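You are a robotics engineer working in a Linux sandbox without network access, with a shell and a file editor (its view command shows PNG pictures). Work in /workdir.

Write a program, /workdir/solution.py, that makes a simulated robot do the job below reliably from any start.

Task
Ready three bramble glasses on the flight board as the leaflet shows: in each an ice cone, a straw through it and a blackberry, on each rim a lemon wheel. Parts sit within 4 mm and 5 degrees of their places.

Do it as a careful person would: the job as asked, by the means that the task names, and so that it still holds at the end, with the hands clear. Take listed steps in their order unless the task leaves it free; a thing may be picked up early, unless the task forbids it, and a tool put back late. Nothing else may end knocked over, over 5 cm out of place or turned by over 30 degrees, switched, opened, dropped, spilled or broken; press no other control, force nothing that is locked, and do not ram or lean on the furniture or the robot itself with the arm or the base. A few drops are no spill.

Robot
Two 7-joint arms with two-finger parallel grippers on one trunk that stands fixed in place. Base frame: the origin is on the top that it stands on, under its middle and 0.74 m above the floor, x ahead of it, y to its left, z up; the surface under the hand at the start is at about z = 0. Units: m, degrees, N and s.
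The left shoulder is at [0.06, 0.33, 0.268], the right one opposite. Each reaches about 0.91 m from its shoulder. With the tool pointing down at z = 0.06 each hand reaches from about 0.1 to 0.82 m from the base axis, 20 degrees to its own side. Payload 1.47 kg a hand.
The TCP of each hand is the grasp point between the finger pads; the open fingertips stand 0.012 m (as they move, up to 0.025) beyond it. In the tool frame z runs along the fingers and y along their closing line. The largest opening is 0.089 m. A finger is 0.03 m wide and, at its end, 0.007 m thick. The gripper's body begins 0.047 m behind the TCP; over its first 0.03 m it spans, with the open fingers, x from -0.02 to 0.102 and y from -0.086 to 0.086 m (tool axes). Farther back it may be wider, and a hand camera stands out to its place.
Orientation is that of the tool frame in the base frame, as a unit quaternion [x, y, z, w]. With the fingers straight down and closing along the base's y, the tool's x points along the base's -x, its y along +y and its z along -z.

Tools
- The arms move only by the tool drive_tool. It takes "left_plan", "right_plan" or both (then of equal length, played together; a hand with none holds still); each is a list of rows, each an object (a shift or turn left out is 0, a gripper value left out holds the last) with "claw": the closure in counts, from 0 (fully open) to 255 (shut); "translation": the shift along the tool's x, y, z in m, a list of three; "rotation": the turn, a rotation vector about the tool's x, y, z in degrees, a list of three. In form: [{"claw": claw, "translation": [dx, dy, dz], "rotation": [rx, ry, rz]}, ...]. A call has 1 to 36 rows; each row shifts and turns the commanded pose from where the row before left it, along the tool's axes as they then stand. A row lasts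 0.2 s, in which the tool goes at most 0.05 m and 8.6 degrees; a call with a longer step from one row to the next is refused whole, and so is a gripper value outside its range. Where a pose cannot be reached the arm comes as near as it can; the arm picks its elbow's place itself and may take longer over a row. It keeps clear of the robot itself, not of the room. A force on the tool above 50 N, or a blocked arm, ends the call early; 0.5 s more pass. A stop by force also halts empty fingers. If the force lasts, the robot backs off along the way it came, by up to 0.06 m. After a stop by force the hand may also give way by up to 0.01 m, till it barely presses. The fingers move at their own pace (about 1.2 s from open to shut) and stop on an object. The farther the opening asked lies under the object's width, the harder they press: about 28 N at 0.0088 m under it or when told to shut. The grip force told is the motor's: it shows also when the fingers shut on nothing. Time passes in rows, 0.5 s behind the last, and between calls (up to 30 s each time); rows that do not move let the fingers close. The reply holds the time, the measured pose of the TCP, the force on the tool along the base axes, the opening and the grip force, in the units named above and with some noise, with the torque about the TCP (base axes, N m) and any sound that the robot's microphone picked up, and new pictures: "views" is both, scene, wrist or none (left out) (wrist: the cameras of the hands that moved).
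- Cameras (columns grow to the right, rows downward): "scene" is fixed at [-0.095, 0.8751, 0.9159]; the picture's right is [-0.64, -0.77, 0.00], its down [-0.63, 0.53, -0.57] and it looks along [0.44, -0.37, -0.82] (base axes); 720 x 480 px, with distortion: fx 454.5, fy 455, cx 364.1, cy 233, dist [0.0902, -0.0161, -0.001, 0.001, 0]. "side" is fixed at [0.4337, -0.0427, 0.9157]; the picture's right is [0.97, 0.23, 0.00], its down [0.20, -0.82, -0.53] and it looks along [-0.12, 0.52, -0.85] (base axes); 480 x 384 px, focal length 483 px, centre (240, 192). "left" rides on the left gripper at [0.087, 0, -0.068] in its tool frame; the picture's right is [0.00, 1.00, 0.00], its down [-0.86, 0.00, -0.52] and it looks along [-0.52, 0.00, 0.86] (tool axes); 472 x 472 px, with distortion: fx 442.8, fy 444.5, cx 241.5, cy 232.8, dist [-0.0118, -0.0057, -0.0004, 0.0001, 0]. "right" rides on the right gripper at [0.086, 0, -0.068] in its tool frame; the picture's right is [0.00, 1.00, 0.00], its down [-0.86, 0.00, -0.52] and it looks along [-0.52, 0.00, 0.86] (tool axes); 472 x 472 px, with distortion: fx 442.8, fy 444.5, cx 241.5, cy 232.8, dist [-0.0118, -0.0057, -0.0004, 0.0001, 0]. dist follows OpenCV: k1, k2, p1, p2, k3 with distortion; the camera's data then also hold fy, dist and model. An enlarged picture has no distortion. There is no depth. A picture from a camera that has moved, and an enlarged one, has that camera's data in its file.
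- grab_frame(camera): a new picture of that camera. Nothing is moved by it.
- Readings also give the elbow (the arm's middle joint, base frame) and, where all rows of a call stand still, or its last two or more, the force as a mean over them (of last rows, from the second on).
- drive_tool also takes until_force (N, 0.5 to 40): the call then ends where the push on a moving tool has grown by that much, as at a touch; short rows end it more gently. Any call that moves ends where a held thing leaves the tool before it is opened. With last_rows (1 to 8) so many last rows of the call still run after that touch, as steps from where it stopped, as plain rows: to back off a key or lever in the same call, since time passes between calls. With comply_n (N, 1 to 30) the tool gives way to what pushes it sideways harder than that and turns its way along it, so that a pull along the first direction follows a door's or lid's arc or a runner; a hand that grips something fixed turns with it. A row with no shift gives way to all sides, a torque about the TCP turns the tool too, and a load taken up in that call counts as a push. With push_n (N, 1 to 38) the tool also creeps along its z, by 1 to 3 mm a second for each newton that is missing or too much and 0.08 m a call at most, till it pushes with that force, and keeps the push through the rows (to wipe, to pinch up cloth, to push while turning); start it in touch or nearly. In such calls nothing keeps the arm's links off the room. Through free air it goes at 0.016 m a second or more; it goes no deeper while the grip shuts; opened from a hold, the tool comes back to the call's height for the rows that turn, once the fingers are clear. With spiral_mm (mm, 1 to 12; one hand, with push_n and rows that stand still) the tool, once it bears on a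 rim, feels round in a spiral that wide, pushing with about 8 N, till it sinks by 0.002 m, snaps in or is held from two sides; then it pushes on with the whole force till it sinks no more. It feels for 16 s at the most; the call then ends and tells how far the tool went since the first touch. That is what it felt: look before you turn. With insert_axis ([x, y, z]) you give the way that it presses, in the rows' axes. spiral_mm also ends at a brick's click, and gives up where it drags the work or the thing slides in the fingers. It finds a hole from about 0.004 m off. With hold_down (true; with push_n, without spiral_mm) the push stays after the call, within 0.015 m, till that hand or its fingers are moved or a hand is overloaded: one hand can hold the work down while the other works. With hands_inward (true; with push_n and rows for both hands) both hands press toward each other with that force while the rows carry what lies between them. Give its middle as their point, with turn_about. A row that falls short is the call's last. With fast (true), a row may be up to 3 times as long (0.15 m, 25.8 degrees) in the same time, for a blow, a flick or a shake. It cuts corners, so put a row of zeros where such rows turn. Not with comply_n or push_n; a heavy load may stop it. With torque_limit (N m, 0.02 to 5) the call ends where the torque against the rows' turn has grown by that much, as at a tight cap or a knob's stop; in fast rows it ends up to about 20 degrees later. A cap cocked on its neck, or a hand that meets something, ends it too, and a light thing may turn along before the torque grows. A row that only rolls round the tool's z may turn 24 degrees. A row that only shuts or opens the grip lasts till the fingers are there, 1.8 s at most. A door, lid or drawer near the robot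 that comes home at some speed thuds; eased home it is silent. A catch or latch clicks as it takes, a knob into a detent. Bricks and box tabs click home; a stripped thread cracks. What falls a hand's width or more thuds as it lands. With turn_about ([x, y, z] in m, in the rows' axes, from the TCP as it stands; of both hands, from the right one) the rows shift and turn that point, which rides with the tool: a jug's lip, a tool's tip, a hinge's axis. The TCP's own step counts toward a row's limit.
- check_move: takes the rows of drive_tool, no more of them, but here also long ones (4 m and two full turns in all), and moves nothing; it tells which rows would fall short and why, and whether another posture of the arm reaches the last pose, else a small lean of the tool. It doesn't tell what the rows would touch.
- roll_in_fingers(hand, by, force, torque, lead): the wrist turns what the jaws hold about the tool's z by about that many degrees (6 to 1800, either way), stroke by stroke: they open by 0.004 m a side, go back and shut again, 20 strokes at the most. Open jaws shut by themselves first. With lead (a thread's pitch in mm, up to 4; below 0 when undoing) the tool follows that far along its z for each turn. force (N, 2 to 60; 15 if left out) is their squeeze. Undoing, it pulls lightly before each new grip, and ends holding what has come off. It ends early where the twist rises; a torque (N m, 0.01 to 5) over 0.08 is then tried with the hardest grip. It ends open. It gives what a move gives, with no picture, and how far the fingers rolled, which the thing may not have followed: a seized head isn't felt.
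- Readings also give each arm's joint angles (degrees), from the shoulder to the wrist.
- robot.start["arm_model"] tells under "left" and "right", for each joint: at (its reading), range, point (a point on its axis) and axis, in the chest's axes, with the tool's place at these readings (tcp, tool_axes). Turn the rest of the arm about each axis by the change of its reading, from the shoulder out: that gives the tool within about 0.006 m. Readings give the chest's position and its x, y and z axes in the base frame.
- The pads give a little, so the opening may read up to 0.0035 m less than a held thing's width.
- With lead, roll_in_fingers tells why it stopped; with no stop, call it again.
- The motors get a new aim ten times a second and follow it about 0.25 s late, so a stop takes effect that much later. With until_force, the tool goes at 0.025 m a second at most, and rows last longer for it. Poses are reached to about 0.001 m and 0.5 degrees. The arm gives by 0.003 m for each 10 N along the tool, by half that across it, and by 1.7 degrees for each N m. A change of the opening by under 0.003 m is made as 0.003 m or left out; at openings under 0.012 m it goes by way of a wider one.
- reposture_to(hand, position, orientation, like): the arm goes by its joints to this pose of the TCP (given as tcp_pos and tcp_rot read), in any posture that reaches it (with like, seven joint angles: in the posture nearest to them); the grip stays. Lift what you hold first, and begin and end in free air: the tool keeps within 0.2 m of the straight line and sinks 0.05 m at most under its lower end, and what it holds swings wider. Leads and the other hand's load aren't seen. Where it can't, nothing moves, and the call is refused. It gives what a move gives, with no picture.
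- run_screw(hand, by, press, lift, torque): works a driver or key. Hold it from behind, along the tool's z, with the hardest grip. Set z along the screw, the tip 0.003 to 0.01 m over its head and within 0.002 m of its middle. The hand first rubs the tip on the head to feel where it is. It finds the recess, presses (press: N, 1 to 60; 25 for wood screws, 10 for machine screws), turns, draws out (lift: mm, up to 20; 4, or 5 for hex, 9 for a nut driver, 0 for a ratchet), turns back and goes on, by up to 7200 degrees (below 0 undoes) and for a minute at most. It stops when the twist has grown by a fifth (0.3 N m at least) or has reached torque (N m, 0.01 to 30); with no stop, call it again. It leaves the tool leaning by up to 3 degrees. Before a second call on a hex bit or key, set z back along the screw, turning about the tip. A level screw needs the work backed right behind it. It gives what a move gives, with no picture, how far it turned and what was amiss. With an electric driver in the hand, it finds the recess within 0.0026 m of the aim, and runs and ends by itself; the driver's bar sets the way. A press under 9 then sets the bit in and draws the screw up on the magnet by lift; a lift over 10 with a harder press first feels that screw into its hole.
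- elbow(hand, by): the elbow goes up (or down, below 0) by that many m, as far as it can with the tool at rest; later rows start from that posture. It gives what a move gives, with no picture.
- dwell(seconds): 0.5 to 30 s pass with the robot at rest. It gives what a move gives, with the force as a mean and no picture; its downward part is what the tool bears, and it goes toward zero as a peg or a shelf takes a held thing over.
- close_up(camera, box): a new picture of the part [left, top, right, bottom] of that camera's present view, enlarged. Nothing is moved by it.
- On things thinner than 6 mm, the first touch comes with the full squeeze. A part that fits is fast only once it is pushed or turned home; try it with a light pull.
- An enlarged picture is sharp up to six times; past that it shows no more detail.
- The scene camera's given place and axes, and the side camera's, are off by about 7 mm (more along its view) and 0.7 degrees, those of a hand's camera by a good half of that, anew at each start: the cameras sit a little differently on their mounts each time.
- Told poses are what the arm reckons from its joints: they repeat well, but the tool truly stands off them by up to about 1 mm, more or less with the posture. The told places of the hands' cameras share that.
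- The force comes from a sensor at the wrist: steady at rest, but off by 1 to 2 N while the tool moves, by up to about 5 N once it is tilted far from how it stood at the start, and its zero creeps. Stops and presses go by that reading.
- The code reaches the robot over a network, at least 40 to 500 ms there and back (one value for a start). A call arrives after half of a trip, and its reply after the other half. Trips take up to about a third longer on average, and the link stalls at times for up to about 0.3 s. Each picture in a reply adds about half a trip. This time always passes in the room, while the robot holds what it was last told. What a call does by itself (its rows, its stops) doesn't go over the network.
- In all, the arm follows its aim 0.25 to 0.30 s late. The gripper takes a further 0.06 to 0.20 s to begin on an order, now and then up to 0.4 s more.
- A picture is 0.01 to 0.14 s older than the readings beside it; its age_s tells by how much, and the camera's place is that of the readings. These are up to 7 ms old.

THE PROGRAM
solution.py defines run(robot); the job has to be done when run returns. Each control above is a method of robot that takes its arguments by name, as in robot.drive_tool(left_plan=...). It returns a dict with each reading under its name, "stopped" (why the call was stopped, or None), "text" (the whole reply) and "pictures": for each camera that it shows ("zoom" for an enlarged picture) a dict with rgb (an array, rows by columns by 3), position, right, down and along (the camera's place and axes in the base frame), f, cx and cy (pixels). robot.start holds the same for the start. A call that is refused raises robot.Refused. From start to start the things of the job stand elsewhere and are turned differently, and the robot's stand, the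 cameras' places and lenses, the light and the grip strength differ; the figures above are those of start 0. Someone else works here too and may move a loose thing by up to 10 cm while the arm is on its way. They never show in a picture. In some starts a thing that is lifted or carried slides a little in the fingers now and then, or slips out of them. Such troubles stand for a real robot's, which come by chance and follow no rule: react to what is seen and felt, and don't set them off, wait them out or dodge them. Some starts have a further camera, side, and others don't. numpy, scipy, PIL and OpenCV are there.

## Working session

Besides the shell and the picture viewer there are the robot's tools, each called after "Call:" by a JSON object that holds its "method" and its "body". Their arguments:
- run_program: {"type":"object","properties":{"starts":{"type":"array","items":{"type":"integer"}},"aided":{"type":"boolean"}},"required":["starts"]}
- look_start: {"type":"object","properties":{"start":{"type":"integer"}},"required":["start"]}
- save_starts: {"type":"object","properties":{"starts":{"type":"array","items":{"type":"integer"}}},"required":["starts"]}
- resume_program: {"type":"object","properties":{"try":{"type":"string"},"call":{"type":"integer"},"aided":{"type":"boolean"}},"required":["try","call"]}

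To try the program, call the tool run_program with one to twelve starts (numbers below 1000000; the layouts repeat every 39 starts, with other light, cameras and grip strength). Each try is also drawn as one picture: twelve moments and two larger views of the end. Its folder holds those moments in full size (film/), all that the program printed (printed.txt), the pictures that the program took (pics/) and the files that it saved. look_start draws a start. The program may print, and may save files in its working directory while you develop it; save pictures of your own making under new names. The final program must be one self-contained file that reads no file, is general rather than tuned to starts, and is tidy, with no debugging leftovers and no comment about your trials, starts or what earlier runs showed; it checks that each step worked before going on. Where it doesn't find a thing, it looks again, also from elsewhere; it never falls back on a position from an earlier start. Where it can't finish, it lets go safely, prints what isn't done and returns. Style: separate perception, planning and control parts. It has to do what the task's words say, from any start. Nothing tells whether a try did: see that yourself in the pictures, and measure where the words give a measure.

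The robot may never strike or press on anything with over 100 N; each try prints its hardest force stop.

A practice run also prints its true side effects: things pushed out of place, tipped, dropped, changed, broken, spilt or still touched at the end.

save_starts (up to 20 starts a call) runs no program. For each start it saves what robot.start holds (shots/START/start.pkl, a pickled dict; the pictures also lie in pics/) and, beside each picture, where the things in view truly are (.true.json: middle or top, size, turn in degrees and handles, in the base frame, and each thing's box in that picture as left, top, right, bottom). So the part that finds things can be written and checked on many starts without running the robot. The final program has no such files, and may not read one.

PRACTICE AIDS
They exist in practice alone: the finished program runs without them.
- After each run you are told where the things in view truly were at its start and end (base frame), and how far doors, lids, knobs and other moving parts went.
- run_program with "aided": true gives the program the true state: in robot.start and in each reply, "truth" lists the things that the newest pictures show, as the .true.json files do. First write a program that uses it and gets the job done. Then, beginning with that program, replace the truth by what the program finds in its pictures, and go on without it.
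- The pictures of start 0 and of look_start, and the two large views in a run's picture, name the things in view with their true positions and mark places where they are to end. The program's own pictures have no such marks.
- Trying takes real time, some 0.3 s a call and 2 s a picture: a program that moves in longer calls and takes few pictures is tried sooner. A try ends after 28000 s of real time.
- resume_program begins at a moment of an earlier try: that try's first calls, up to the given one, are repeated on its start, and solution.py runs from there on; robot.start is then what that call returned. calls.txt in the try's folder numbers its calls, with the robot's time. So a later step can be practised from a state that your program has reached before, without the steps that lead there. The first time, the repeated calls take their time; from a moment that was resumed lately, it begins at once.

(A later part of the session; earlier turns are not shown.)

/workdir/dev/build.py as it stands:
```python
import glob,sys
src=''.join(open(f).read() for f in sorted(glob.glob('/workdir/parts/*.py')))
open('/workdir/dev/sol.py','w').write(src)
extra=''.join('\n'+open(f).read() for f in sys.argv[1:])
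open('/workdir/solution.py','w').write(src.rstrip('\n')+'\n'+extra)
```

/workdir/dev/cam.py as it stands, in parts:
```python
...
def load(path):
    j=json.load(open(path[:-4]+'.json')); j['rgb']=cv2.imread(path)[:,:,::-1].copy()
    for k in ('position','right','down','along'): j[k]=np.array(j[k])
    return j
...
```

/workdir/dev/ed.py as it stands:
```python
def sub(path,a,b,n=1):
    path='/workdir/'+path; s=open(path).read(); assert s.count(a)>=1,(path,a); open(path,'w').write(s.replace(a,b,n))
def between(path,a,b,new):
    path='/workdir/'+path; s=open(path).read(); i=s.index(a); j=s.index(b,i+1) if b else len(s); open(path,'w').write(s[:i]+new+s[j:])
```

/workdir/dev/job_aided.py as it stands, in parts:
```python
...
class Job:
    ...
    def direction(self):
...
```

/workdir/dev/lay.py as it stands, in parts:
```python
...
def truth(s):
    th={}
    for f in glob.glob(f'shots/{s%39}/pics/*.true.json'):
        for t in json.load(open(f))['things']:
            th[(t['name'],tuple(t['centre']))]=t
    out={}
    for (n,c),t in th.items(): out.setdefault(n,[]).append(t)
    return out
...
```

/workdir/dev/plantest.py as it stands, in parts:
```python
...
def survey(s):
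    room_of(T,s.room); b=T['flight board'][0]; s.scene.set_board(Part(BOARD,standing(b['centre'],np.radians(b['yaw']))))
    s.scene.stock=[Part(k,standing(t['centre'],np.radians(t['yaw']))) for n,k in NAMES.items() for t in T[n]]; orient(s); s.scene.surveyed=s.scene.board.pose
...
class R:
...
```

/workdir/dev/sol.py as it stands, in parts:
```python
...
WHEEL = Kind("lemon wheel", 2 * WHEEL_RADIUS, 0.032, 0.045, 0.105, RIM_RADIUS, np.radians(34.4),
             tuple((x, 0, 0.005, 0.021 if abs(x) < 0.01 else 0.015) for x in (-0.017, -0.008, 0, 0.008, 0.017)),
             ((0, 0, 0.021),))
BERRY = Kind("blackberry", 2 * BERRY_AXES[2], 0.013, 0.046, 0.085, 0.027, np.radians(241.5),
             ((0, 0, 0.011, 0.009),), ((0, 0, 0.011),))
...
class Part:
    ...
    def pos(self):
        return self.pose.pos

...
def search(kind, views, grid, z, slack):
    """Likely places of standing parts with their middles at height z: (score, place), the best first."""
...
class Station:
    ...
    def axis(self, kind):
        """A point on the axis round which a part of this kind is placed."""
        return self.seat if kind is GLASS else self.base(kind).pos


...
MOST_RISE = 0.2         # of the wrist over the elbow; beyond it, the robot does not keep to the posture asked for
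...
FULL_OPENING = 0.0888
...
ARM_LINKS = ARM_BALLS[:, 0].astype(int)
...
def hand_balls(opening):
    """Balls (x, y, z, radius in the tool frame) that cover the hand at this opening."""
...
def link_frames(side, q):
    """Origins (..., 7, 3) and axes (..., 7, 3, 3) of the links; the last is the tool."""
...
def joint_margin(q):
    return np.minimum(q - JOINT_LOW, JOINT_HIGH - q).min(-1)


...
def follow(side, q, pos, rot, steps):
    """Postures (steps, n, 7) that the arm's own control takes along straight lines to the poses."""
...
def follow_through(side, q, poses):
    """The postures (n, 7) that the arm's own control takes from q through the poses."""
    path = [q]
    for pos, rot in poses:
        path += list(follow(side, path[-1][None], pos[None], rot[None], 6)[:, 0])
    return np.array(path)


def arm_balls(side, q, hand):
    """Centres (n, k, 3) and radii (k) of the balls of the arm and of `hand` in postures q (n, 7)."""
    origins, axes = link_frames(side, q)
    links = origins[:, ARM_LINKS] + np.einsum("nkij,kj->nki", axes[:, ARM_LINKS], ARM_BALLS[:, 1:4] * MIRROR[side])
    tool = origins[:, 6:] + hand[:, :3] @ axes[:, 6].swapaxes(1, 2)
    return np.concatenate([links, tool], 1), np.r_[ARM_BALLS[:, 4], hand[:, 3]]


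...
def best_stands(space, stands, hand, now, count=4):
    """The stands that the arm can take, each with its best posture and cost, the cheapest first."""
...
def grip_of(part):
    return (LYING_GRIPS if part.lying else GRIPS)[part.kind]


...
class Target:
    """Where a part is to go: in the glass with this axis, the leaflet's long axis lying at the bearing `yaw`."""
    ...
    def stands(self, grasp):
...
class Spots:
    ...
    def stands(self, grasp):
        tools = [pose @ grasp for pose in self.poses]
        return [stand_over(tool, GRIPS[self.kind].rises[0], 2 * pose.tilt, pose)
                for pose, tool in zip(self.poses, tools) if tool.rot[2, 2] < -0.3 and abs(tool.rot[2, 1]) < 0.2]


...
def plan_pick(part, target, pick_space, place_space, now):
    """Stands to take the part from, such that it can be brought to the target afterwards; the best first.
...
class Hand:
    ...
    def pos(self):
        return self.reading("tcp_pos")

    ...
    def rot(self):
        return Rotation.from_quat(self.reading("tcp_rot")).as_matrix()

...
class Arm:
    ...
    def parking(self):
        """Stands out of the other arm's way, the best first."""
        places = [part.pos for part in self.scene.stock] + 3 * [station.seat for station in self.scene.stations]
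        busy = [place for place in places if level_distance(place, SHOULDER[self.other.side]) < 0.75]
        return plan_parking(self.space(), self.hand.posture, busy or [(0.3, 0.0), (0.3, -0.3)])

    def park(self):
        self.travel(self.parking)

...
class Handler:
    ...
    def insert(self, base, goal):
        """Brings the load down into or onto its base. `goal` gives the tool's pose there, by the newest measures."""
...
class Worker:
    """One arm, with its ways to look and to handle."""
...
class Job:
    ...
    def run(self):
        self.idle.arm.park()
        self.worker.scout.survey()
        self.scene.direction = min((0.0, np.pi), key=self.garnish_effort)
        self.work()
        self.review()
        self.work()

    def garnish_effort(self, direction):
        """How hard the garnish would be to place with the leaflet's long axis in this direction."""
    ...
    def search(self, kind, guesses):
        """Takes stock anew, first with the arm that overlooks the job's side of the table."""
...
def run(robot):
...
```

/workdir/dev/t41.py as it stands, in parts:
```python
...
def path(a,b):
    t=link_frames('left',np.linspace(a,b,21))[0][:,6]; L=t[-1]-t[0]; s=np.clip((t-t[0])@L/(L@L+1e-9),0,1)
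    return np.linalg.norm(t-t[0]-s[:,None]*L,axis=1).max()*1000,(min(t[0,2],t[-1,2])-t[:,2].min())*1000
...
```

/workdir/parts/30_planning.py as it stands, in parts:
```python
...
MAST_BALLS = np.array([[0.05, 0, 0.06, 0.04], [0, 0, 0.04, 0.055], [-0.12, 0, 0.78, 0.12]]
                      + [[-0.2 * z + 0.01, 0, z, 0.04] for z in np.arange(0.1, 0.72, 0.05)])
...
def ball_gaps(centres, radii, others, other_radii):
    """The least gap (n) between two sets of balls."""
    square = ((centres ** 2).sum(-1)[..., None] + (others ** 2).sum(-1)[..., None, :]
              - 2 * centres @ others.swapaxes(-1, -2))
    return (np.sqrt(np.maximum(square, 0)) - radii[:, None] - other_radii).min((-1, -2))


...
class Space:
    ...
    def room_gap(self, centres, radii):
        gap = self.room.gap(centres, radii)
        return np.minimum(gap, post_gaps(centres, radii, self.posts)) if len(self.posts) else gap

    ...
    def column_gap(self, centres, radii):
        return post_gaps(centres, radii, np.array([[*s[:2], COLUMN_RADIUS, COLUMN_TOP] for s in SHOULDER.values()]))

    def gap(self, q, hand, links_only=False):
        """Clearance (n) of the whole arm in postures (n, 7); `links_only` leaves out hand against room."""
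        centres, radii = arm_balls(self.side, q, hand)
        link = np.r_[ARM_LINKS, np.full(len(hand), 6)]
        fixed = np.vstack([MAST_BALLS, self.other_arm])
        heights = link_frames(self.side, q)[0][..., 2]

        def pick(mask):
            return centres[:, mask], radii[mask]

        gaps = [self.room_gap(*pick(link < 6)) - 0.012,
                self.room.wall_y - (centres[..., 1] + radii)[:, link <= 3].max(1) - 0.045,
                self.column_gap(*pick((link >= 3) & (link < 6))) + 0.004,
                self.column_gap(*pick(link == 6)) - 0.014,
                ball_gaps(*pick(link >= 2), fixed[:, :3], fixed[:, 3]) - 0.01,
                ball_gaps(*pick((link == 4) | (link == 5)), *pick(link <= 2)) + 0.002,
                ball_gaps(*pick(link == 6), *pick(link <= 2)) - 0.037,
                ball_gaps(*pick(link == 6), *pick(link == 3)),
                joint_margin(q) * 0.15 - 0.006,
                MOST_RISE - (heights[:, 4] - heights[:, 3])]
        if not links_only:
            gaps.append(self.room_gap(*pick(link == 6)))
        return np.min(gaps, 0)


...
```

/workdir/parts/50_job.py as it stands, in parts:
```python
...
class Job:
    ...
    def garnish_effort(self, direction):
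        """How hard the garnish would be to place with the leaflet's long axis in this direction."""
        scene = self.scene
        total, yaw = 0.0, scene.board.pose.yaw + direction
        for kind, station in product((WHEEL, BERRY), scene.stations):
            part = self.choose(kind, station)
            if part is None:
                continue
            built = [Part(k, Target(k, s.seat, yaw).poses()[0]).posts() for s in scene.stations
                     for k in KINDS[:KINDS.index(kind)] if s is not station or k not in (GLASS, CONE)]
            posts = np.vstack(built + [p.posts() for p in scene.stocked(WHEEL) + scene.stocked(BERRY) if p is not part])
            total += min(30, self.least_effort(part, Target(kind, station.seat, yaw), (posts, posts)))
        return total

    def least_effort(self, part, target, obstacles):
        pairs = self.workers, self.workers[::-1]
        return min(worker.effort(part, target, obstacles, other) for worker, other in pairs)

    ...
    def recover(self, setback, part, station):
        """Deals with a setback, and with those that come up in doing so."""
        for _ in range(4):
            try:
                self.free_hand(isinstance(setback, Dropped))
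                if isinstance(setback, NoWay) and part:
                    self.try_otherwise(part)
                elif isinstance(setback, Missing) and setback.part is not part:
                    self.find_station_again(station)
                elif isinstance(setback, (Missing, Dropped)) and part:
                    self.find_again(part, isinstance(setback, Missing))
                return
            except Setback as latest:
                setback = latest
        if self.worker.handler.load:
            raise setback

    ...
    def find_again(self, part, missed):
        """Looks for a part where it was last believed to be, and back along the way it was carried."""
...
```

```bash
cd /workdir; cat > dev/t58.py <<'P'
import sys,pickle,re,numpy as np
sys.path.insert(0,'/workdir/dev')
from sol import *
np.set_printoptions(precision=0,suppress=True,linewidth=200)
O=pickle.load(open('runs/081_start0/arms.pkl','rb'))
hand=hand_balls(FULL_OPENING); link=np.r_[ARM_LINKS,np.full(len(hand),6)]
print([o['text'][:400] for o in O if 'other arm' in o['text']][0])
rows=[]
for o in O:
    m=re.search(r'row (\d+): the arm would meet the other arm',o['text'])
    first=re.search(r'fall short: rows? (\d+)',o['text'])
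    P=follow('right',o['qr'][None],o['goal'][None],o['rot'][None],36)[:,0]
    cl,rl=arm_balls('left',o['ql'][None],hand); cr,rr=arm_balls('right',P,hand)
    D=np.linalg.norm(cr[:,:,None]-cl[0][None,None],axis=3)-rr[:,None]-rl
    g=D.min((1,2))
    if m and first and int(first.group(1))==int(m.group(1)):
        k=int(m.group(1))-1; i,j=np.unravel_index(D[k].argmin(),D[k].shape)
        rows.append((g[k]*1000,g[max(k-1,0)]*1000,link[i],i,link[j],j,k))
    elif 'fall short' not in o['text']: 
        k=g.argmin(); i,j=np.unravel_index(D[k].argmin(),D[k].shape)
        if g[k]<.04: print('free',round(g[k]*1000),link[i],i,link[j],j)
rows.sort(reverse=True)
print(len(rows),np.percentile([r[0] for r in rows],[0,10,50,90,100]))
for r in rows[:40]: print(np.round(r))
P
python3 dev/t58.py
```

```text
right hand would fall short: row 18, 19, 20, 21, 22, 23, 24, 25, 26, 27, 28, 29, 30, 31, 32, 33, 34, 35, 36 (row 18: the arm would meet the other arm; short by 0.006 m and 0.0 degrees; no clear posture reaches the last pose from here; it does with the tool turned by [26.0, 2.0, 15.0] degrees about the base axes)
free -1 6 58 6 38
free 17 5 18 6 58
free 19 6 60 6 41
free 32 6 60 6 19
free 1 6 60 6 38
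free 28 6 60 6 38
free -27 6 60 6 26
free 35 5 18 1 0
free 12 5 17 6 38
free 40 6 40 1 0
free -2 5 16 6 58
free -8 6 60 6 41
free 32 5 16 6 58
free 22 5 16 6 47
free 12 5 16 6 46
free 12 5 16 6 58
free 2 5 17 6 58
free 23 5 18 6 41
free 15 6 60 6 19
free -21 6 60 6 26
free 12 6 60 6 19
free -26 6 58 6 26
free 29 5 16 6 58
free 17 5 16 6 58
free 35 5 17 6 58
free -12 6 54 6 38
free -21 6 58 6 22
free 11 6 50 6 38
free 17 6 59 1 0
free -12 5 16 6 58
free 6 5 16 6 58
free 9 5 16 6 27
free 21 5 18 6 58
free 33 6 53 6 38
free 9 6 60 6 38
free 32 6 47 6 38
free 27 5 16 6 59
free 17 5 16 6 58
free 30 5 16 5 15
free 12 5 16 6 58
free 33 5 16 3 10
free 34 5 17 1 0
free 10 6 37 6 38
free 27 6 60 1 0
free 26 6 58 6 38
119 [-31. -17.   4.  30.  36.]
[36. 37.  6. 56.  1.  0. 34.]
[35. 43.  6. 47.  1.  0. 29.]
[34. 36.  6. 47.  1.  0. 30.]
[34. 40.  6. 60.  1.  0. 16.]
[34. 35.  6. 47.  1.  0. 33.]
[33. 35.  6. 47.  1.  0. 18.]
[32. 33.  6. 60.  1.  0. 28.]
[32. 33.  6. 55.  1.  0. 23.]
[32. 39.  6. 60.  1.  0. 15.]
[32. 36.  6. 47.  1.  0. 24.]
[31. 36.  6. 28.  1.  0. 29.]
[31. 35.  6. 60.  1.  0. 13.]
[30. 35.  6. 60.  1.  0. 17.]
[30. 33.  6. 28.  1.  0. 17.]
[30. 29.  6. 47.  1.  0. 23.]
[29. 30.  6. 28.  1.  0. 29.]
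[28. 33.  6. 60.  1.  0. 17.]
[27. 31.  6. 56.  1.  0. 31.]
[27. 30.  6. 47.  1.  0. 16.]
[26. 31.  6. 60.  1.  0. 31.]
[25. 28.  6. 60.  1.  0. 22.]
[24. 29.  6. 60.  1.  0. 27.]
[24. 31.  6. 47.  1.  0. 27.]
[24. 27.  6. 47.  1.  0. 22.]
[24. 27.  6. 60.  1.  0. 21.]
[23. 27.  6. 60.  1.  0. 17.]
[22. 26.  6. 37.  1.  0. 33.]
[22. 26.  6. 59.  1.  0. 17.]
[22. 24.  6. 28.  1.  0. 33.]
[21. 29.  5. 16.  6. 47. 20.]
[21. 26.  5. 18.  1.  0. 18.]
[21. 28.  6. 60.  1.  0. 11.]
[21. 23.  6. 27.  1.  0. 29.]
[20. 23.  6. 58.  1.  0. 24.]
[20. 25.  6. 28.  1.  0. 20.]
[19. 21.  6. 60.  6. 45. 34.]
[19. 24.  6. 28.  6. 38. 23.]
[19. 26.  6. 60.  1.  0. 20.]
[18. 21.  5. 18.  1.  0. 24.]
[17. 24.  6. 60.  1.  0. 12.]
```

```bash
cd /workdir; cp -r parts parts_bak_081; python3 - <<'P'
import sys; sys.path.insert(0,'dev')
from ed import *
sub('parts/30_planning.py','''        fixed = np.vstack([MAST_BALLS, self.other_arm])
        heights''','''        heights''')
sub('parts/30_planning.py','''        gaps = [self.room_gap(*pick(link < 6)) - 0.012,
                self.room.wall_y - (centres[..., 1] + radii)[:, link <= 3].max(1) - 0.045,
                self.column_gap(*pick((link >= 3) & (link < 6))) + 0.004,
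                self.column_gap(*pick(link == 6)) - 0.014,
                ball_gaps(*pick(link >= 2), fixed[:, :3], fixed[:, 3]) - 0.01,
''','''        wall = self.room.wall_y - (centres[..., 1] + radii)[:, link <= 3].max(1) - 0.045
        column = self.column_gap(*pick((link >= 3) & (link < 6))) + 0.004
        if links_only:      # near a column, rows swing the elbow outward; without room for that, a posture is tight
            wall = np.maximum(wall - np.clip(8 * (0.04 - column), 0, 0.1), np.minimum(wall, 0.0005))
        gaps = [wall, column, self.room_gap(*pick(link < 6)) - 0.012,
                self.column_gap(*pick(link == 6)) - 0.014,
                ball_gaps(*pick(link >= 2), MAST_BALLS[:, :3], MAST_BALLS[:, 3]) - 0.01,
                ball_gaps(*pick(link >= 2), self.other_arm[:, :3], self.other_arm[:, 3]) - 0.034,
''')
sub('parts/50_job.py','''                    self.find_again(part, isinstance(setback, Missing))
                return
''','''                    self.find_again(part, isinstance(setback, Missing))
                elif part:
                    part.misses += 1
                return
''')
P
python3 dev/build.py; grep -n "misses" parts/*.py; (python3 dev/plantest.py 32 35 34 > /tmp/pb0.txt &  python3 dev/plantest.py 26 4 22 12 > /tmp/pb1.txt; wait); cat /tmp/pb0.txt /tmp/pb1.txt; grep -h -E "^(32|35|34|26|4|22|12|38) " /tmp/pa?.txt
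```

```text
parts/10_geometry.py:105:    misses: int = 0         # how often the fingers have gone for it in vain
parts/24_find.py:30:                misses = trace.view.project(pose.apply(trace.points), x[:6]) - pixels
parts/24_find.py:31:                out.append((misses * trace.normals).sum(1) * np.sqrt(trust))
parts/35_handling.py:175:        if len(options) > part.misses and options[0].cost < penalty + 1.2:
parts/35_handling.py:183:    first = part.misses % max(len(options), 1)
parts/50_job.py:583:        troubles = len(part.baffled) + part.misses * (part.kind is BERRY)
parts/50_job.py:606:        part.baffled, part.misses = [], 0
parts/50_job.py:681:                    part.misses += 1
parts/50_job.py:726:                found.misses = part.misses + missed
32 | l-30 l0 l0 | l0 l0 l0 | r0 r0 r0 | l0 l0 l0 | l0 l0 l0 60s
35 | l-30 l30 l-30 | l-15 l0 l0 | l15 l0 l0 | SETDOWN SETDOWN SETDOWN SETDOWN SETDOWN SETDOWN SETDOWN SETDOWN SETDOWN SETDOWN SETDOWN l0 l0 | l15 l0 l0 the lemon wheel of seat 1 is missing 75s
34 | l-30 l15 l0 | l30 l-15 l0 | l15 l15 l15 | l0 l0 l-15 | l15 l0 l0 164s
26 | l-30 l0 l0 | l15 l0 l0 | l15 l15 r0 | r0 r0 r0 | r45 TWOFLATS r0 r0 75s
4 | l-30 l15 l-30 | l15 l0 l0 | l15 l0 l0 | l-15 l0 l0 | l45 l0 l0 49s
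22 | l-42 l0 l0 | l15 l0 l0 | l15 l15 l15 | l0 l0 l0 | l-15 TWOFLATS l0 l0 71s
12 | l-30 l-15 l0 | l15 l0 l0 | l15 l15 l15 | l0 l0 l0 | l45 r0 r0 84s
4 | l-30 l15 l-30 | l15 l0 l0 | l15 l0 l0 | l-15 l0 l0 | l45 l0 l0 40s
12 | l-30 l-15 l0 | l15 l0 l0 | l15 l15 l15 | l0 l0 l0 | l45 r0 r0 74s
22 | l-42 l0 l0 | l15 l0 l0 | l15 l15 l15 | l0 l0 l0 | l-15 TWOFLATS l0 l0 62s
26 | l-30 l0 l0 | l15 l0 l0 | l15 l15 r0 | r0 r0 r0 | r45 r0 r0 59s
32 | l-30 l0 l0 | l0 l0 l0 | r0 r0 r0 | r0 r0 r0 | r0 r0 r0 65s
34 | l-30 l15 l0 | l15 l-15 l0 | l15 l15 l15 | l0 l0 l-15 | l0 l0 l0 146s
38 | l0 l-30 l30 | l0 l0 l0 | l0 l0 l0 | l0 l0 l0 | l0 l0 l0 51s
35 | l-30 l30 l-30 | l-15 l0 l0 | l15 l0 l0 | SETDOWN SETDOWN SETDOWN SETDOWN SETDOWN SETDOWN SETDOWN SETDOWN SETDOWN SETDOWN SETDOWN l0 l0 | l0 l0 l0 the lemon wheel of seat 1 is missing 92s
```

```bash
cd /workdir; cat > dev/t59.py <<'P'
import sys,os; sys.path.insert(0,'/workdir/dev')
import plantest as pt; from plantest import *
_eff=Worker.effort
def eff(s,part,t,o,other):
    r=_eff(s,part,t,o,other)
    if part.kind in (WHEEL,BERRY): print('  ',part.kind.name,s.hand.side,np.round(getattr(t,'axis',[0]),2),'yaw %.0f'%np.degrees(getattr(t,'yaw',0)),'%.1f'%r,flush=True)
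    return r
Worker.effort=eff
_g=Job.garnish_effort
def g(s,d): r=_g(s,d); print('DIR',d,r); return r
Job.garnish_effort=g
Job.ATTEMPTS=3
for s in map(int,sys.argv[1:]):
    pt.T=truth(s); R.start=pickle.load(open(f'shots/{s}/start.pkl','rb')); pt.EV=[]
    j=Job(R); j.run(); print(s,'wall',j.scene.room.wall_y,pt.EV)
P
(python3 dev/t59.py 32 > /tmp/a.txt & python3 dev/t59.py 35 > /tmp/b.txt; wait); cat /tmp/a.txt /tmp/b.txt | cut -c1-220
```

```text
   lemon wheel left [0.18 0.16 0.01] yaw -96 2.2
   lemon wheel right [0.18 0.16 0.01] yaw -96 2.4
   lemon wheel left [0.17 0.05 0.01] yaw -96 2.2
   lemon wheel right [0.17 0.05 0.01] yaw -96 2.5
   lemon wheel left [ 0.16 -0.06  0.01] yaw -96 2.0
   lemon wheel right [ 0.16 -0.06  0.01] yaw -96 2.1
   blackberry left [0.18 0.16 0.01] yaw -96 9.5
   blackberry right [0.18 0.16 0.01] yaw -96 9.6
   blackberry left [0.17 0.05 0.01] yaw -96 5.1
   blackberry right [0.17 0.05 0.01] yaw -96 2.8
   blackberry left [ 0.16 -0.06  0.01] yaw -96 3.4
   blackberry right [ 0.16 -0.06  0.01] yaw -96 3.2
DIR 0.0 21.907213841561493
   lemon wheel left [0.18 0.16 0.01] yaw 84 7.0
   lemon wheel right [0.18 0.16 0.01] yaw 84 inf
   lemon wheel left [0.17 0.05 0.01] yaw 84 3.1
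   lemon wheel right [0.17 0.05 0.01] yaw 84 3.4
   lemon wheel left [ 0.16 -0.06  0.01] yaw 84 2.9
   lemon wheel right [ 0.16 -0.06  0.01] yaw 84 2.1
   blackberry left [0.18 0.16 0.01] yaw 84 3.3
   blackberry right [0.18 0.16 0.01] yaw 84 3.2
   blackberry left [0.17 0.05 0.01] yaw 84 3.2
   blackberry right [0.17 0.05 0.01] yaw 84 3.2
   blackberry left [ 0.16 -0.06  0.01] yaw 84 3.1
   blackberry right [ 0.16 -0.06  0.01] yaw 84 3.2
DIR 3.141592653589793 21.730043114608957
   lemon wheel right [0.18 0.16 0.06] yaw 84 inf
   lemon wheel left [0.18 0.16 0.06] yaw 84 6.8
   lemon wheel left [0.17 0.05 0.06] yaw 84 3.0
   lemon wheel right [0.17 0.05 0.06] yaw 84 3.2
   lemon wheel left [ 0.16 -0.06  0.06] yaw 84 2.0
   blackberry left [0.18 0.16 0.06] yaw 84 3.6
   blackberry right [0.18 0.16 0.06] yaw 84 3.9
   blackberry left [0.17 0.05 0.06] yaw 84 4.0
   blackberry right [0.17 0.05 0.06] yaw 84 3.7
   blackberry left [ 0.16 -0.06  0.06] yaw 84 3.9
   blackberry right [ 0.16 -0.06  0.06] yaw 84 3.5
32 wall 0.4946666666666666 ['|', 'l-30', 'l0', 'l0', '|', 'l0', 'l0', 'l0', '|', 'r0', 'r0', 'r0', '|', 'l0', 'l0', 'l0', '|', 'l0', 'l0', 'l0']
   lemon wheel left [0.22 0.31 0.01] yaw -91 2.8
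   lemon wheel right [0.22 0.31 0.01] yaw -91 2.7
   lemon wheel left [0.22 0.2  0.01] yaw -91 2.1
   lemon wheel right [0.22 0.2  0.01] yaw -91 2.6
   lemon wheel left [0.21 0.09 0.01] yaw -91 2.0
   lemon wheel right [0.21 0.09 0.01] yaw -91 2.3
   blackberry left [0.22 0.31 0.01] yaw -91 9.3
   blackberry right [0.22 0.31 0.01] yaw -91 9.9
   blackberry left [0.22 0.2  0.01] yaw -91 6.8
   blackberry right [0.22 0.2  0.01] yaw -91 5.9
   blackberry left [0.21 0.09 0.01] yaw -91 3.1
   blackberry right [0.21 0.09 0.01] yaw -91 3.0
DIR 0.0 24.936576056966473
   lemon wheel left [0.22 0.31 0.01] yaw 89 inf
   lemon wheel right [0.22 0.31 0.01] yaw 89 9.7
   lemon wheel left [0.22 0.2  0.01] yaw 89 4.4
   lemon wheel right [0.22 0.2  0.01] yaw 89 3.6
   lemon wheel left [0.21 0.09 0.01] yaw 89 2.8
   lemon wheel right [0.21 0.09 0.01] yaw 89 2.1
   blackberry left [0.22 0.31 0.01] yaw 89 3.9
   blackberry right [0.22 0.31 0.01] yaw 89 3.3
   blackberry left [0.22 0.2  0.01] yaw 89 3.1
   blackberry right [0.22 0.2  0.01] yaw 89 3.3
   blackberry left [0.21 0.09 0.01] yaw 89 3.0
   blackberry right [0.21 0.09 0.01] yaw 89 3.3
DIR 3.141592653589793 24.855251786565987
   lemon wheel left [0.22 0.31 0.06] yaw 89 inf
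   lemon wheel right [0.22 0.31 0.06] yaw 89 inf
   lemon wheel left [0] yaw 0 1.0
   lemon wheel left [0.22 0.31 0.06] yaw 89 inf
   lemon wheel right [0.22 0.31 0.06] yaw 89 inf
   lemon wheel left [0] yaw 0 1.0
   lemon wheel left [0.21 0.2  0.06] yaw 89 3.5
   lemon wheel right [0.21 0.2  0.06] yaw 89 2.6
   lemon wheel left [0.21 0.09 0.06] yaw 89 2.0
   blackberry left [0.22 0.31 0.06] yaw 89 4.4
   blackberry right [0.22 0.31 0.06] yaw 89 4.0
   blackberry left [0.21 0.2  0.06] yaw 89 4.0
   blackberry right [0.21 0.2  0.06] yaw 89 3.9
   blackberry left [0.21 0.09 0.06] yaw 89 3.8
   blackberry right [0.21 0.09 0.06] yaw 89 4.0
35 wall 0.6479999999999999 ['|', 'l-30', 'l30', 'l-30', '|', 'l-15', 'l0', 'l0', '|', 'l15', 'l0', 'l0', '|', 'SETDOWN', 'SETDOWN', 'l0', 'l0', '|', 'l15', 'l0', 'l0']
```

```bash
cd /workdir; cat > dev/t60.py <<'P'
import sys,os; sys.path.insert(0,'/workdir/dev')
import plantest as pt; from plantest import *
np.set_printoptions(precision=0,suppress=True,linewidth=200)
def parts_of(sp,q,hand):
    centres,radii=arm_balls(sp.side,q,hand); link=np.r_[ARM_LINKS,np.full(len(hand),6)]; pick=lambda m:(centres[:,m],radii[m]); h=link_frames(sp.side,q)[0][...,2]
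    d=dict(wall=sp.room.wall_y-(centres[...,1]+radii)[:,link<=3].max(1)-.045,col=sp.column_gap(*pick((link>=3)&(link<6)))+.004,room=sp.room_gap(*pick(link<6))-.012,hcol=sp.column_gap(*pick(link==6))-.014,
      mast=ball_gaps(*pick(link>=2),MAST_BALLS[:,:3],MAST_BALLS[:,3])-.01,other=ball_gaps(*pick(link>=2),sp.other_arm[:,:3],sp.other_arm[:,3])-.034,s45=ball_gaps(*pick((link==4)|(link==5)),*pick(link<=2))+.002,
      h2=ball_gaps(*pick(link==6),*pick(link<=2))-.037,h3=ball_gaps(*pick(link==6),*pick(link==3)),joint=joint_margin(q)*.15-.006,rise=MOST_RISE-(h[:,4]-h[:,3]),hroom=sp.room_gap(*pick(link==6)))
    return {k:round(v.min()*1000) for k,v in d.items() if v.min()<.04}
def eff(s,part,t,o,other):
    space=s.arm.space(other_posture=other.arm.parking[0].posture); sp=[replace(space,posts=p) for p in o]; grip=grip_of(part)
    opts=plan_pick(part,t,*sp,s.hand.posture)
    if opts and opts[0].cost>4.5:
        pl=best_stands(sp[1],t.stands(opts[0].note),hand_balls(grip.loose),opts[0].posture,1)[0]
        path=follow_through(s.hand.side,pl.posture,[(pl.path[-1],pl.rot)])
        print('  ',part.kind.name,s.hand.side,np.round(t.axis[:2]*1000),'%.1f place %.1f'%(opts[0].cost,pl.cost),'lean %.0f drop %.1f'%(np.degrees(np.arcsin(-pl.rot[2,0])),1000*(pl.path[-1][2]-(pl.note@opts[0].note).pos[2])),parts_of(sp[1],path,hand_balls(grip.loose)),flush=True)
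    elif not opts: print('  ',part.kind.name,s.hand.side,np.round(t.axis[:2]*1000),'inf')
    return opts[0].cost if opts else np.inf
Worker.effort=eff
for s in map(int,sys.argv[1:]):
    pt.T=truth(s); R.start=pickle.load(open(f'shots/{s}/start.pkl','rb')); pt.EV=[]
    j=Job(R); j.idle.arm.park(); j.worker.scout.survey(); print('LAYOUT',s)
    for d in (0,np.pi): print(' DIR %.1f'%j.garnish_effort(d))
P
(python3 dev/t60.py 32 4 12 22 > /tmp/a.txt & python3 dev/t60.py 35 26 34 6 > /tmp/b.txt; wait); cat /tmp/a.txt /tmp/b.txt | cut -c1-220
```

```text
LAYOUT 32
   blackberry left [180. 158.] 9.5 place 7.4 lean 45 drop 35.7 {'wall': 39, 'hroom': 3}
   blackberry right [180. 158.] 9.6 place 7.3 lean 45 drop 35.7 {'hroom': 3}
   blackberry left [169.  49.] 5.1 place 3.9 lean -0 drop 28.0 {'mast': 25, 'h2': 28, 'joint': 33, 'hroom': 11}
 DIR 21.9
   lemon wheel left [180. 158.] 7.0 place 5.8 lean -0 drop 0.0 {'wall': 6, 'col': 39, 'room': 39, 'hcol': 27, 's45': 24, 'h2': 18, 'joint': 11, 'hroom': 9}
   lemon wheel right [180. 158.] inf
 DIR 21.7
LAYOUT 4
   lemon wheel left [ 64. 485.] inf
   lemon wheel right [ 64. 485.] inf
   lemon wheel right [169. 519.] inf
   lemon wheel right [274. 553.] inf
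   blackberry right [ 64. 485.] inf
   blackberry right [169. 519.] inf
   blackberry right [274. 553.] inf
 DIR 45.5
   lemon wheel right [ 64. 485.] inf
   lemon wheel right [169. 519.] inf
   lemon wheel right [274. 553.] inf
   blackberry left [ 64. 485.] 9.5 place 7.6 lean 45 drop 35.7 {'hcol': 30, 'hroom': 3}
   blackberry right [ 64. 485.] inf
   blackberry left [169. 519.] 4.6 place 3.9 lean -0 drop 28.0 {'hcol': 11, 'joint': 12, 'hroom': 8}
   blackberry right [169. 519.] inf
   blackberry right [274. 553.] inf
 DIR 23.3
LAYOUT 12
   lemon wheel left [167. 213.] inf
   lemon wheel right [167. 213.] inf
 DIR 45.3
   blackberry left [167. 213.] 9.3 place 7.5 lean 45 drop 35.7 {'hcol': 31, 'hroom': 3}
   blackberry right [167. 213.] 9.2 place 7.6 lean 45 drop 35.7 {'hcol': 31, 'other': 35, 'hroom': 3}
   blackberry left [180. 104.] 5.4 place 3.7 lean 0 drop 28.0 {'s45': 37, 'joint': 35, 'hroom': 4}
   blackberry right [180. 104.] 5.0 place 4.4 lean -0 drop 28.0 {'other': 5, 'hroom': 8}
 DIR 23.2
LAYOUT 22
   lemon wheel left [131. 193.] inf
   lemon wheel right [131. 193.] inf
   blackberry right [131. 193.] 5.6 place 3.0 lean -45 drop 29.7 {'other': 24, 'hroom': 12}
 DIR 45.3
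   blackberry left [131. 193.] 9.6 place 7.6 lean 45 drop 35.7 {'hcol': 34, 'h2': 27, 'hroom': 3}
   blackberry right [131. 193.] 10.8 place 9.7 lean 45 drop 40.5 {'hcol': 36, 'other': 14, 'hroom': 6}
 DIR 22.3
LAYOUT 35
   blackberry left [217. 314.] 9.3 place 7.4 lean 45 drop 35.7 {'hcol': 30, 'hroom': 3}
   blackberry right [217. 314.] 9.9 place 8.5 lean -45 drop 35.7 {'hcol': 30, 'hroom': 0}
   blackberry left [215. 204.] 6.8 place 6.0 lean 0 drop 28.0 {'col': 37, 'hcol': 27, 's45': 24, 'h2': 11, 'joint': 10, 'hroom': 1}
   blackberry right [215. 204.] 5.9 place 4.7 lean 0 drop 28.0 {'hcol': 27, 'other': 24, 'hroom': 1}
 DIR 24.9
   lemon wheel left [217. 314.] inf
   lemon wheel right [217. 314.] 9.7 place 8.3 lean -0 drop 0.0 {'col': 32, 'room': 35, 'hcol': 1, 'other': 21, 'joint': 29, 'hroom': 9}
 DIR 24.9
LAYOUT 26
   lemon wheel left [155. 191.] inf
   lemon wheel right [155. 191.] inf
 DIR 45.2
   blackberry left [155. 191.] 9.5 place 7.5 lean 45 drop 35.7 {'wall': 33, 'hroom': 3}
   blackberry right [155. 191.] 10.7 place 8.3 lean 45 drop 35.7 {'other': 12, 'hroom': 3}
 DIR 21.2
LAYOUT 34
   lemon wheel left [ 39. 162.] inf
   lemon wheel right [ 39. 162.] inf
   blackberry left [ 39. 162.] 7.0 place 6.2 lean 0 drop 28.0 {'wall': 18, 'hcol': 14, 'mast': 35, 'joint': 13, 'hroom': 1}
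   blackberry right [ 39. 162.] inf
   blackberry right [149. 166.] 4.8 place 4.1 lean 15 drop 32.7 {'other': 22, 'joint': 19, 'hroom': 17}
 DIR 48.2
   lemon wheel right [ 39. 162.] inf
   lemon wheel right [149. 166.] inf
   blackberry left [ 39. 162.] 13.2 place 11.4 lean 15 drop 39.8 {'wall': 19, 'hcol': 32, 'mast': 19, 'joint': 15, 'hroom': 1}
   blackberry right [ 39. 162.] inf
   blackberry left [149. 166.] 5.0 place 4.2 lean -0 drop 28.0 {'wall': 33, 'col': 37, 'hcol': 31, 's45': 27, 'h2': 14, 'joint': 9, 'hroom': 8}
   blackberry right [149. 166.] 12.4 place 11.3 lean 45 drop 40.5 {'mast': 32, 'other': 7, 'hroom': 6}
 DIR 29.6
LAYOUT 6
   lemon wheel right [ 74. 490.] inf
   lemon wheel right [157. 562.] inf
   lemon wheel right [240. 634.] inf
   blackberry left [ 74. 490.] 8.4 place 5.2 lean 45 drop 29.7 {'hcol': 31, 'hroom': 1}
   blackberry right [ 74. 490.] inf
   blackberry right [157. 562.] inf
   blackberry right [240. 634.] inf
 DIR 20.8
   lemon wheel left [ 74. 490.] inf
   lemon wheel right [ 74. 490.] inf
   lemon wheel right [157. 562.] inf
   lemon wheel right [240. 634.] inf
   blackberry right [ 74. 490.] inf
   blackberry right [157. 562.] inf
   blackberry right [240. 634.] inf
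 DIR 43.9
```

```bash
cd /workdir; python3 - <<'P'
import sys; sys.path.insert(0,'dev')
from ed import *
sub('parts/50_job.py','''        """How hard the garnish would be to place with the leaflet's long axis in this direction."""
''','''        """How hard the garnish would be to place with the leaflet's long axis in this direction.

        A wheel counts double: only a tight fit of the arm makes it hard, while a berry may just drop farther."""
''')
sub('parts/50_job.py','''            total += min(30, self.least_effort(part, Target(kind, station.seat, yaw), (posts, posts)))
''','''            effort = self.least_effort(part, Target(kind, station.seat, yaw), (posts, posts))
            total += min(30, effort * (2 if kind is WHEEL else 1))
''')
P
python3 dev/build.py dev/debug.py; for s in 4 43 82 12 90 22 61 100 26 104 74 113 34 73 112; do f=$(ls -d runs/*_start$s | tail -1); echo $f $(grep "FINAL black" $f/log.txt | cut -c18-); done
```

```text
runs/073_start4 erry [340 2 -72] 0/5 [236 -33 -72] 0/5 [131 -69 -72] 0/5
runs/064_start43
runs/074_start82 erry [0 0 0] 26/2 [-1 2 0] 18/-2 [-1 2 1] 27/2
runs/064_start12
runs/075_start90 erry [0 0 0] 42/-5 [ 1 -1 2] 18/-0 [1 0 2] 31/-3
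runs/025_start22
runs/062_start61
runs/079_start100 erry [0 0 2] 25/-0 [1 0 1] 22/2 [ 0 -1 0] 24/-4
runs/052_start26 erry [-1 2 1] 25/-3 [ 1 -1 1] 21/-2 [ 2 -1 1] 18/0
runs/079_start104 erry [ 1 -1 0] 27/-2 [1 0 1] 22/-2 [2 1 1] 18/0
runs/065_start74 erry [173 9 -72] 0/-61 [172 -55 -72] 0/-70 [ 170 -165 -72] 0/-70
runs/079_start113 erry [ 2 -2 -1] 21/4 [ 3 -1 1] 37/-7 [ 1 -1 2] 18/1
runs/056_start34
runs/065_start73 erry [392 -78 -72] 0/28 [282 -82 -72] 0/28 [172 -86 -72] 0/28
runs/079_start112 erry [0 0 0] 25/-3 [ 0 0 -1] 31/-5 [-1 0 1] 27/-1grep: runs/056_start34/log.txt: No such file or directory
```

Call:
{"method": "run_program", "body": {"starts": [110,113,104,111,114,115], "aided": true}}

```text
start 110: the program ran to its end; ended at 1872 s after 1333 calls; force stops 0; side effects: none; picture: runs/082_start110/film.png
truly, at the start (base frame, m): flight board middle [0.169, 0.049, 0.009], turned -96.0 degrees; serving glass middle [0.227, 0.325, 0.048], turned -107.0 degrees; ice cone middle [0.291, -0.222, 0.054], turned -86.0 degrees; purple straw middle [0.402, -0.348, 0.088], turned -74.0 degrees; garnish blackberry middle [0.444, -0.007, 0.013], turned -6.0 degrees; lemon wheel middle [0.43, 0.159, 0.032], turned 9.0 degrees; serving glass middle [0.389, 0.261, 0.048], turned 68.0 degrees; ice cone middle [0.381, -0.215, 0.054], turned -16.0 degrees; purple straw middle [0.445, -0.336, 0.088], turned -74.0 degrees; garnish blackberry middle [0.448, -0.053, 0.013], turned 3.0 degrees; lemon wheel middle [0.437, 0.114, 0.032], turned 9.0 degrees; serving glass middle [0.384, 0.41, 0.048], turned -46.0 degrees; ice cone middle [0.471, -0.209, 0.054], turned 54.0 degrees; purple straw middle [0.489, -0.323, 0.088], turned -74.0 degrees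; garnish blackberry middle [0.451, -0.099, 0.013], turned 12.0 degrees; lemon wheel middle [0.444, 0.07, 0.032], turned 9.0 degrees
truly, at the end (base frame, m): flight board middle [0.169, 0.049, 0.009], turned -96.0 degrees; serving glass middle [0.183, 0.159, 0.059], turned -139.0 degrees; ice cone middle [0.183, 0.159, 0.076], turned -20.0 degrees; purple straw middle [0.182, 0.159, 0.106], turned -110.0 degrees; garnish blackberry middle [0.16, 0.174, 0.086], turned -127.0 degrees; lemon wheel middle [0.202, 0.125, 0.105], turned -62.0 degrees; serving glass middle [0.169, 0.049, 0.059], turned 29.0 degrees; ice cone middle [0.169, 0.049, 0.076], turned 41.0 degrees; purple straw middle [0.168, 0.049, 0.106], turned -2.0 degrees; garnish blackberry middle [0.148, 0.065, 0.085], turned 57.0 degrees; lemon wheel middle [0.177, -0.094, 0.105], turned 118.0 degrees; serving glass middle [0.158, -0.06, 0.059], turned -70.0 degrees; ice cone middle [0.157, -0.06, 0.076], turned 39.0 degrees; purple straw middle [0.156, -0.059, 0.106], turned -21.0 degrees; garnish blackberry middle [0.135, -0.045, 0.086], turned 54.0 degrees; lemon wheel middle [0.188, 0.015, 0.105], turned -62.0 degrees
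All three glasses are ready.

start 113: the program ran to its end; ended at 1726 s after 1380 calls; force stops 0; side effects: none; picture: runs/082_start113/film.png
truly, at the start (base frame, m): flight board middle [0.215, 0.204, 0.009], turned -91.0 degrees; serving glass middle [0.06, 0.441, 0.048], turned 162.0 degrees; ice cone middle [0.237, -0.058, 0.054], turned -93.0 degrees; purple straw middle [0.252, -0.194, 0.088], turned -105.0 degrees; garnish blackberry middle [0.41, 0.136, 0.013], turned -10.0 degrees; lemon wheel middle [0.363, 0.294, 0.032], turned 20.0 degrees; serving glass middle [0.382, 0.401, 0.048], turned -103.0 degrees; ice cone middle [0.327, -0.062, 0.054], turned -23.0 degrees; purple straw middle [0.295, -0.206, 0.088], turned -105.0 degrees; garnish blackberry middle [0.41, 0.09, 0.013], turned -1.0 degrees; lemon wheel middle [0.379, 0.252, 0.032], turned 20.0 degrees; serving glass middle [0.378, 0.574, 0.048], turned 130.0 degrees; ice cone middle [0.416, -0.066, 0.054], turned 47.0 degrees; purple straw middle [0.339, -0.218, 0.088], turned -105.0 degrees; garnish blackberry middle [0.41, 0.044, 0.013], turned 8.0 degrees; lemon wheel middle [0.394, 0.21, 0.032], turned 20.0 degrees
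truly, at the end (base frame, m): flight board middle [0.216, 0.203, 0.009], turned -91.0 degrees; serving glass middle [0.216, 0.203, 0.059], turned -4.0 degrees; ice cone middle [0.216, 0.313, 0.076], turned -15.0 degrees; purple straw middle [0.215, 0.312, 0.106], turned 59.0 degrees; garnish blackberry middle [0.194, 0.326, 0.085], turned -117.0 degrees; lemon wheel middle [0.238, 0.28, 0.105], turned 124.0 degrees; serving glass middle [0.217, 0.313, 0.059], turned 168.0 degrees; ice cone middle [0.215, 0.203, 0.076], turned 46.0 degrees; purple straw middle [0.214, 0.202, 0.106], turned -76.0 degrees; garnish blackberry middle [0.193, 0.215, 0.087], turned -120.0 degrees; lemon wheel middle [0.238, 0.17, 0.105], turned -57.0 degrees; serving glass middle [0.215, 0.093, 0.059], turned 54.0 degrees; ice cone middle [0.215, 0.094, 0.076], turned 48.0 degrees; purple straw middle [0.214, 0.094, 0.106], turned -105.0 degrees; garnish blackberry middle [0.191, 0.106, 0.085], turned 65.0 degrees; lemon wheel middle [0.237, 0.06, 0.105], turned -55.0 degrees
All three glasses are ready.

start 104: the program ran to its end; ended at 1699 s after 1228 calls; force stops 0; side effects: none; picture: runs/082_start104/film.png
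truly, at the start (base frame, m): flight board middle [0.208, 0.095, 0.009], turned 119.0 degrees; serving glass middle [0.468, 0.408, 0.048], turned 141.0 degrees; ice cone middle [0.291, -0.201, 0.054], turned -90.0 degrees; purple straw middle [0.293, -0.305, 0.088], turned -121.0 degrees; garnish blackberry middle [0.411, -0.009, 0.013], turned 22.0 degrees; lemon wheel middle [0.394, 0.165, 0.032], turned -3.0 degrees; serving glass middle [0.411, 0.268, 0.048], turned -49.0 degrees; ice cone middle [0.381, -0.201, 0.054], turned -20.0 degrees; purple straw middle [0.332, -0.328, 0.088], turned -121.0 degrees; garnish blackberry middle [0.436, -0.048, 0.013], turned 31.0 degrees; lemon wheel middle [0.392, 0.121, 0.032], turned -3.0 degrees; serving glass middle [0.215, 0.411, 0.048], turned 116.0 degrees; ice cone middle [0.471, -0.202, 0.054], turned 50.0 degrees; purple straw middle [0.371, -0.352, 0.088], turned -121.0 degrees; garnish blackberry middle [0.46, -0.087, 0.013], turned 40.0 degrees; lemon wheel middle [0.389, 0.076, 0.032], turned -3.0 degrees
truly, at the end (base frame, m): flight board middle [0.208, 0.096, 0.009], turned 119.0 degrees; serving glass middle [0.263, 0.0, 0.059], turned 122.0 degrees; ice cone middle [0.156, 0.191, 0.076], turned -13.0 degrees; purple straw middle [0.155, 0.19, 0.106], turned 27.0 degrees; garnish blackberry middle [0.129, 0.19, 0.085], turned 89.0 degrees; lemon wheel middle [0.192, 0.174, 0.105], turned -27.0 degrees; serving glass middle [0.209, 0.095, 0.059], turned -135.0 degrees; ice cone middle [0.209, 0.097, 0.076], turned 17.0 degrees; purple straw middle [0.208, 0.096, 0.106], turned -14.0 degrees; garnish blackberry middle [0.183, 0.095, 0.085], turned -88.0 degrees; lemon wheel middle [0.299, -0.017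, 0.105], turned -27.0 degrees; serving glass middle [0.157, 0.191, 0.059], turned 55.0 degrees; ice cone middle [0.263, 0.0, 0.076], turned 45.0 degrees; purple straw middle [0.261, 0.0, 0.106], turned -83.0 degrees; garnish blackberry middle [0.237, -0.001, 0.087], turned 88.0 degrees; lemon wheel middle [0.244, 0.078, 0.105], turned -27.0 degrees
All three glasses are ready.

start 111: the program ran to its end; ended at 1495 s after 1214 calls; force stops 0; side effects: none; picture: runs/082_start111/film.png
truly, at the start (base frame, m): flight board middle [0.345, 0.003, 0.009], turned -88.0 degrees; serving glass middle [0.165, 0.168, 0.048], turned 103.0 degrees; ice cone middle [0.216, -0.231, 0.054], turned -89.0 degrees; purple straw middle [0.287, -0.353, 0.088], turned -90.0 degrees; garnish blackberry middle [0.466, -0.017, 0.013], turned -6.0 degrees; lemon wheel middle [0.482, 0.147, 0.032], turned -3.0 degrees; serving glass middle [0.335, 0.281, 0.048], turned 76.0 degrees; ice cone middle [0.306, -0.229, 0.054], turned -19.0 degrees; purple straw middle [0.332, -0.353, 0.088], turned -90.0 degrees; garnish blackberry middle [0.469, -0.063, 0.013], turned 3.0 degrees; lemon wheel middle [0.48, 0.102, 0.032], turned -3.0 degrees; serving glass middle [0.297, 0.434, 0.048], turned -72.0 degrees; ice cone middle [0.396, -0.228, 0.054], turned 51.0 degrees; purple straw middle [0.377, -0.353, 0.088], turned -90.0 degrees; garnish blackberry middle [0.472, -0.109, 0.013], turned 12.0 degrees; lemon wheel middle [0.478, 0.057, 0.032], turned -3.0 degrees
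truly, at the end (base frame, m): flight board middle [0.345, 0.003, 0.009], turned -88.0 degrees; serving glass middle [0.347, 0.002, 0.059], turned 74.0 degrees; ice cone middle [0.349, -0.108, 0.076], turned -71.0 degrees; purple straw middle [0.348, -0.107, 0.106], turned -44.0 degrees; garnish blackberry middle [0.319, 0.123, 0.085], turned -120.0 degrees; lemon wheel middle [0.373, -0.139, 0.105], turned -54.0 degrees; serving glass middle [0.343, 0.112, 0.059], turned 48.0 degrees; ice cone middle [0.343, 0.113, 0.076], turned 19.0 degrees; purple straw middle [0.342, 0.114, 0.106], turned 16.0 degrees; garnish blackberry middle [0.323, 0.015, 0.086], turned 63.0 degrees; lemon wheel middle [0.366, 0.08, 0.105], turned -54.0 degrees; serving glass middle [0.35, -0.107, 0.059], turned -145.0 degrees; ice cone middle [0.346, 0.002, 0.076], turned 47.0 degrees; purple straw middle [0.344, 0.002, 0.106], turned -43.0 degrees; garnish blackberry middle [0.326, -0.095, 0.086], turned 66.0 degrees; lemon wheel middle [0.37, -0.029, 0.105], turned -54.0 degrees
All three glasses are ready.

start 114: the program ran to its end; ended at 1723 s after 1249 calls; force stops 0; side effects: none; picture: runs/082_start114/film.png
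truly, at the start (base frame, m): flight board middle [0.195, 0.576, 0.009], turned 35.0 degrees; serving glass middle [0.102, 0.783, 0.048], turned 102.0 degrees; ice cone middle [0.285, 0.271, 0.054], turned -88.0 degrees; purple straw middle [0.22, 0.141, 0.088], turned -87.0 degrees; garnish blackberry middle [0.462, 0.474, 0.013], turned -13.0 degrees; lemon wheel middle [0.472, 0.665, 0.032], turned -15.0 degrees; serving glass middle [0.399, 0.826, 0.048], turned -29.0 degrees; ice cone middle [0.375, 0.274, 0.054], turned -18.0 degrees; purple straw middle [0.265, 0.143, 0.088], turned -87.0 degrees; garnish blackberry middle [0.46, 0.428, 0.013], turned -4.0 degrees; lemon wheel middle [0.46, 0.622, 0.032], turned -15.0 degrees; serving glass middle [0.269, 0.849, 0.048], turned -150.0 degrees; ice cone middle [0.465, 0.277, 0.054], turned 52.0 degrees; purple straw middle [0.31, 0.145, 0.088], turned -87.0 degrees; garnish blackberry middle [0.458, 0.382, 0.013], turned 5.0 degrees; lemon wheel middle [0.449, 0.578, 0.032], turned -15.0 degrees
truly, at the end (base frame, m): flight board middle [0.195, 0.576, 0.009], turned 35.0 degrees; serving glass middle [0.105, 0.513, 0.059], turned -164.0 degrees; ice cone middle [0.105, 0.512, 0.076], turned -10.0 degrees; purple straw middle [0.106, 0.511, 0.106], turned -6.0 degrees; lemon wheel middle [0.298, 0.675, 0.105], turned -111.0 degrees; serving glass middle [0.284, 0.639, 0.059], turned 10.0 degrees; ice cone middle [0.195, 0.575, 0.076], turned 22.0 degrees; purple straw middle [0.196, 0.575, 0.106], turned -20.0 degrees; garnish blackberry middle [0.199, 0.549, 0.085], turned 2.0 degrees; lemon wheel middle [0.209, 0.612, 0.105], turned 70.0 degrees; serving glass middle [0.195, 0.576, 0.059], turned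 -146.0 degrees; ice cone middle [0.285, 0.638, 0.076], turned 111.0 degrees; purple straw middle [0.286, 0.637, 0.106], turned 4.0 degrees; garnish blackberry middle [0.287, 0.612, 0.087], turned 0.0 degrees; lemon wheel middle [0.119, 0.55, 0.105], turned 69.0 degrees; orange house bottle middle [0.3, -0.465, 0.075], turned -80.0 degrees
All three glasses are ready.

start 115: the program ran to its end; ended at 1639 s after 1267 calls; force stops 0; side effects: none; picture: runs/082_start115/film.png
truly, at the start (base frame, m): flight board middle [0.258, 0.045, 0.009], turned -91.0 degrees; serving glass middle [0.221, 0.295, 0.048], turned -101.0 degrees; ice cone middle [0.228, -0.213, 0.054], turned -92.0 degrees; purple straw middle [0.366, -0.342, 0.088], turned -94.0 degrees; garnish blackberry middle [0.405, 0.042, 0.013], turned 8.0 degrees; lemon wheel middle [0.431, 0.222, 0.032], turned -20.0 degrees; serving glass middle [0.538, 0.364, 0.048], turned 93.0 degrees; ice cone middle [0.318, -0.216, 0.054], turned -22.0 degrees; purple straw middle [0.411, -0.345, 0.088], turned -94.0 degrees; garnish blackberry middle [0.419, -0.001, 0.013], turned 17.0 degrees; lemon wheel middle [0.416, 0.18, 0.032], turned -20.0 degrees; serving glass middle [0.354, 0.398, 0.048], turned -27.0 degrees; ice cone middle [0.408, -0.219, 0.054], turned 48.0 degrees; purple straw middle [0.456, -0.348, 0.088], turned -94.0 degrees; garnish blackberry middle [0.434, -0.045, 0.013], turned 26.0 degrees; lemon wheel middle [0.401, 0.138, 0.032], turned -20.0 degrees
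truly, at the end (base frame, m): flight board middle [0.258, 0.045, 0.009], turned -91.0 degrees; serving glass middle [0.262, 0.154, 0.059], turned -148.0 degrees; ice cone middle [0.262, 0.155, 0.076], turned -45.0 degrees; purple straw middle [0.261, 0.154, 0.106], turned -132.0 degrees; garnish blackberry middle [0.239, 0.168, 0.084], turned 65.0 degrees; lemon wheel middle [0.278, -0.098, 0.105], turned -57.0 degrees; serving glass middle [0.257, -0.066, 0.059], turned 25.0 degrees; ice cone middle [0.258, 0.044, 0.076], turned 44.0 degrees; purple straw middle [0.257, 0.044, 0.106], turned -68.0 degrees; garnish blackberry middle [0.236, 0.057, 0.086], turned 58.0 degrees; lemon wheel middle [0.281, 0.011, 0.105], turned 123.0 degrees; serving glass middle [0.259, 0.044, 0.059], turned -89.0 degrees; ice cone middle [0.256, -0.065, 0.076], turned 16.0 degrees; purple straw middle [0.255, -0.065, 0.106], turned -37.0 degrees; garnish blackberry middle [0.233, -0.053, 0.087], turned 60.0 degrees; lemon wheel middle [0.283, 0.121, 0.105], turned -57.0 degrees
All three glasses are ready.
```

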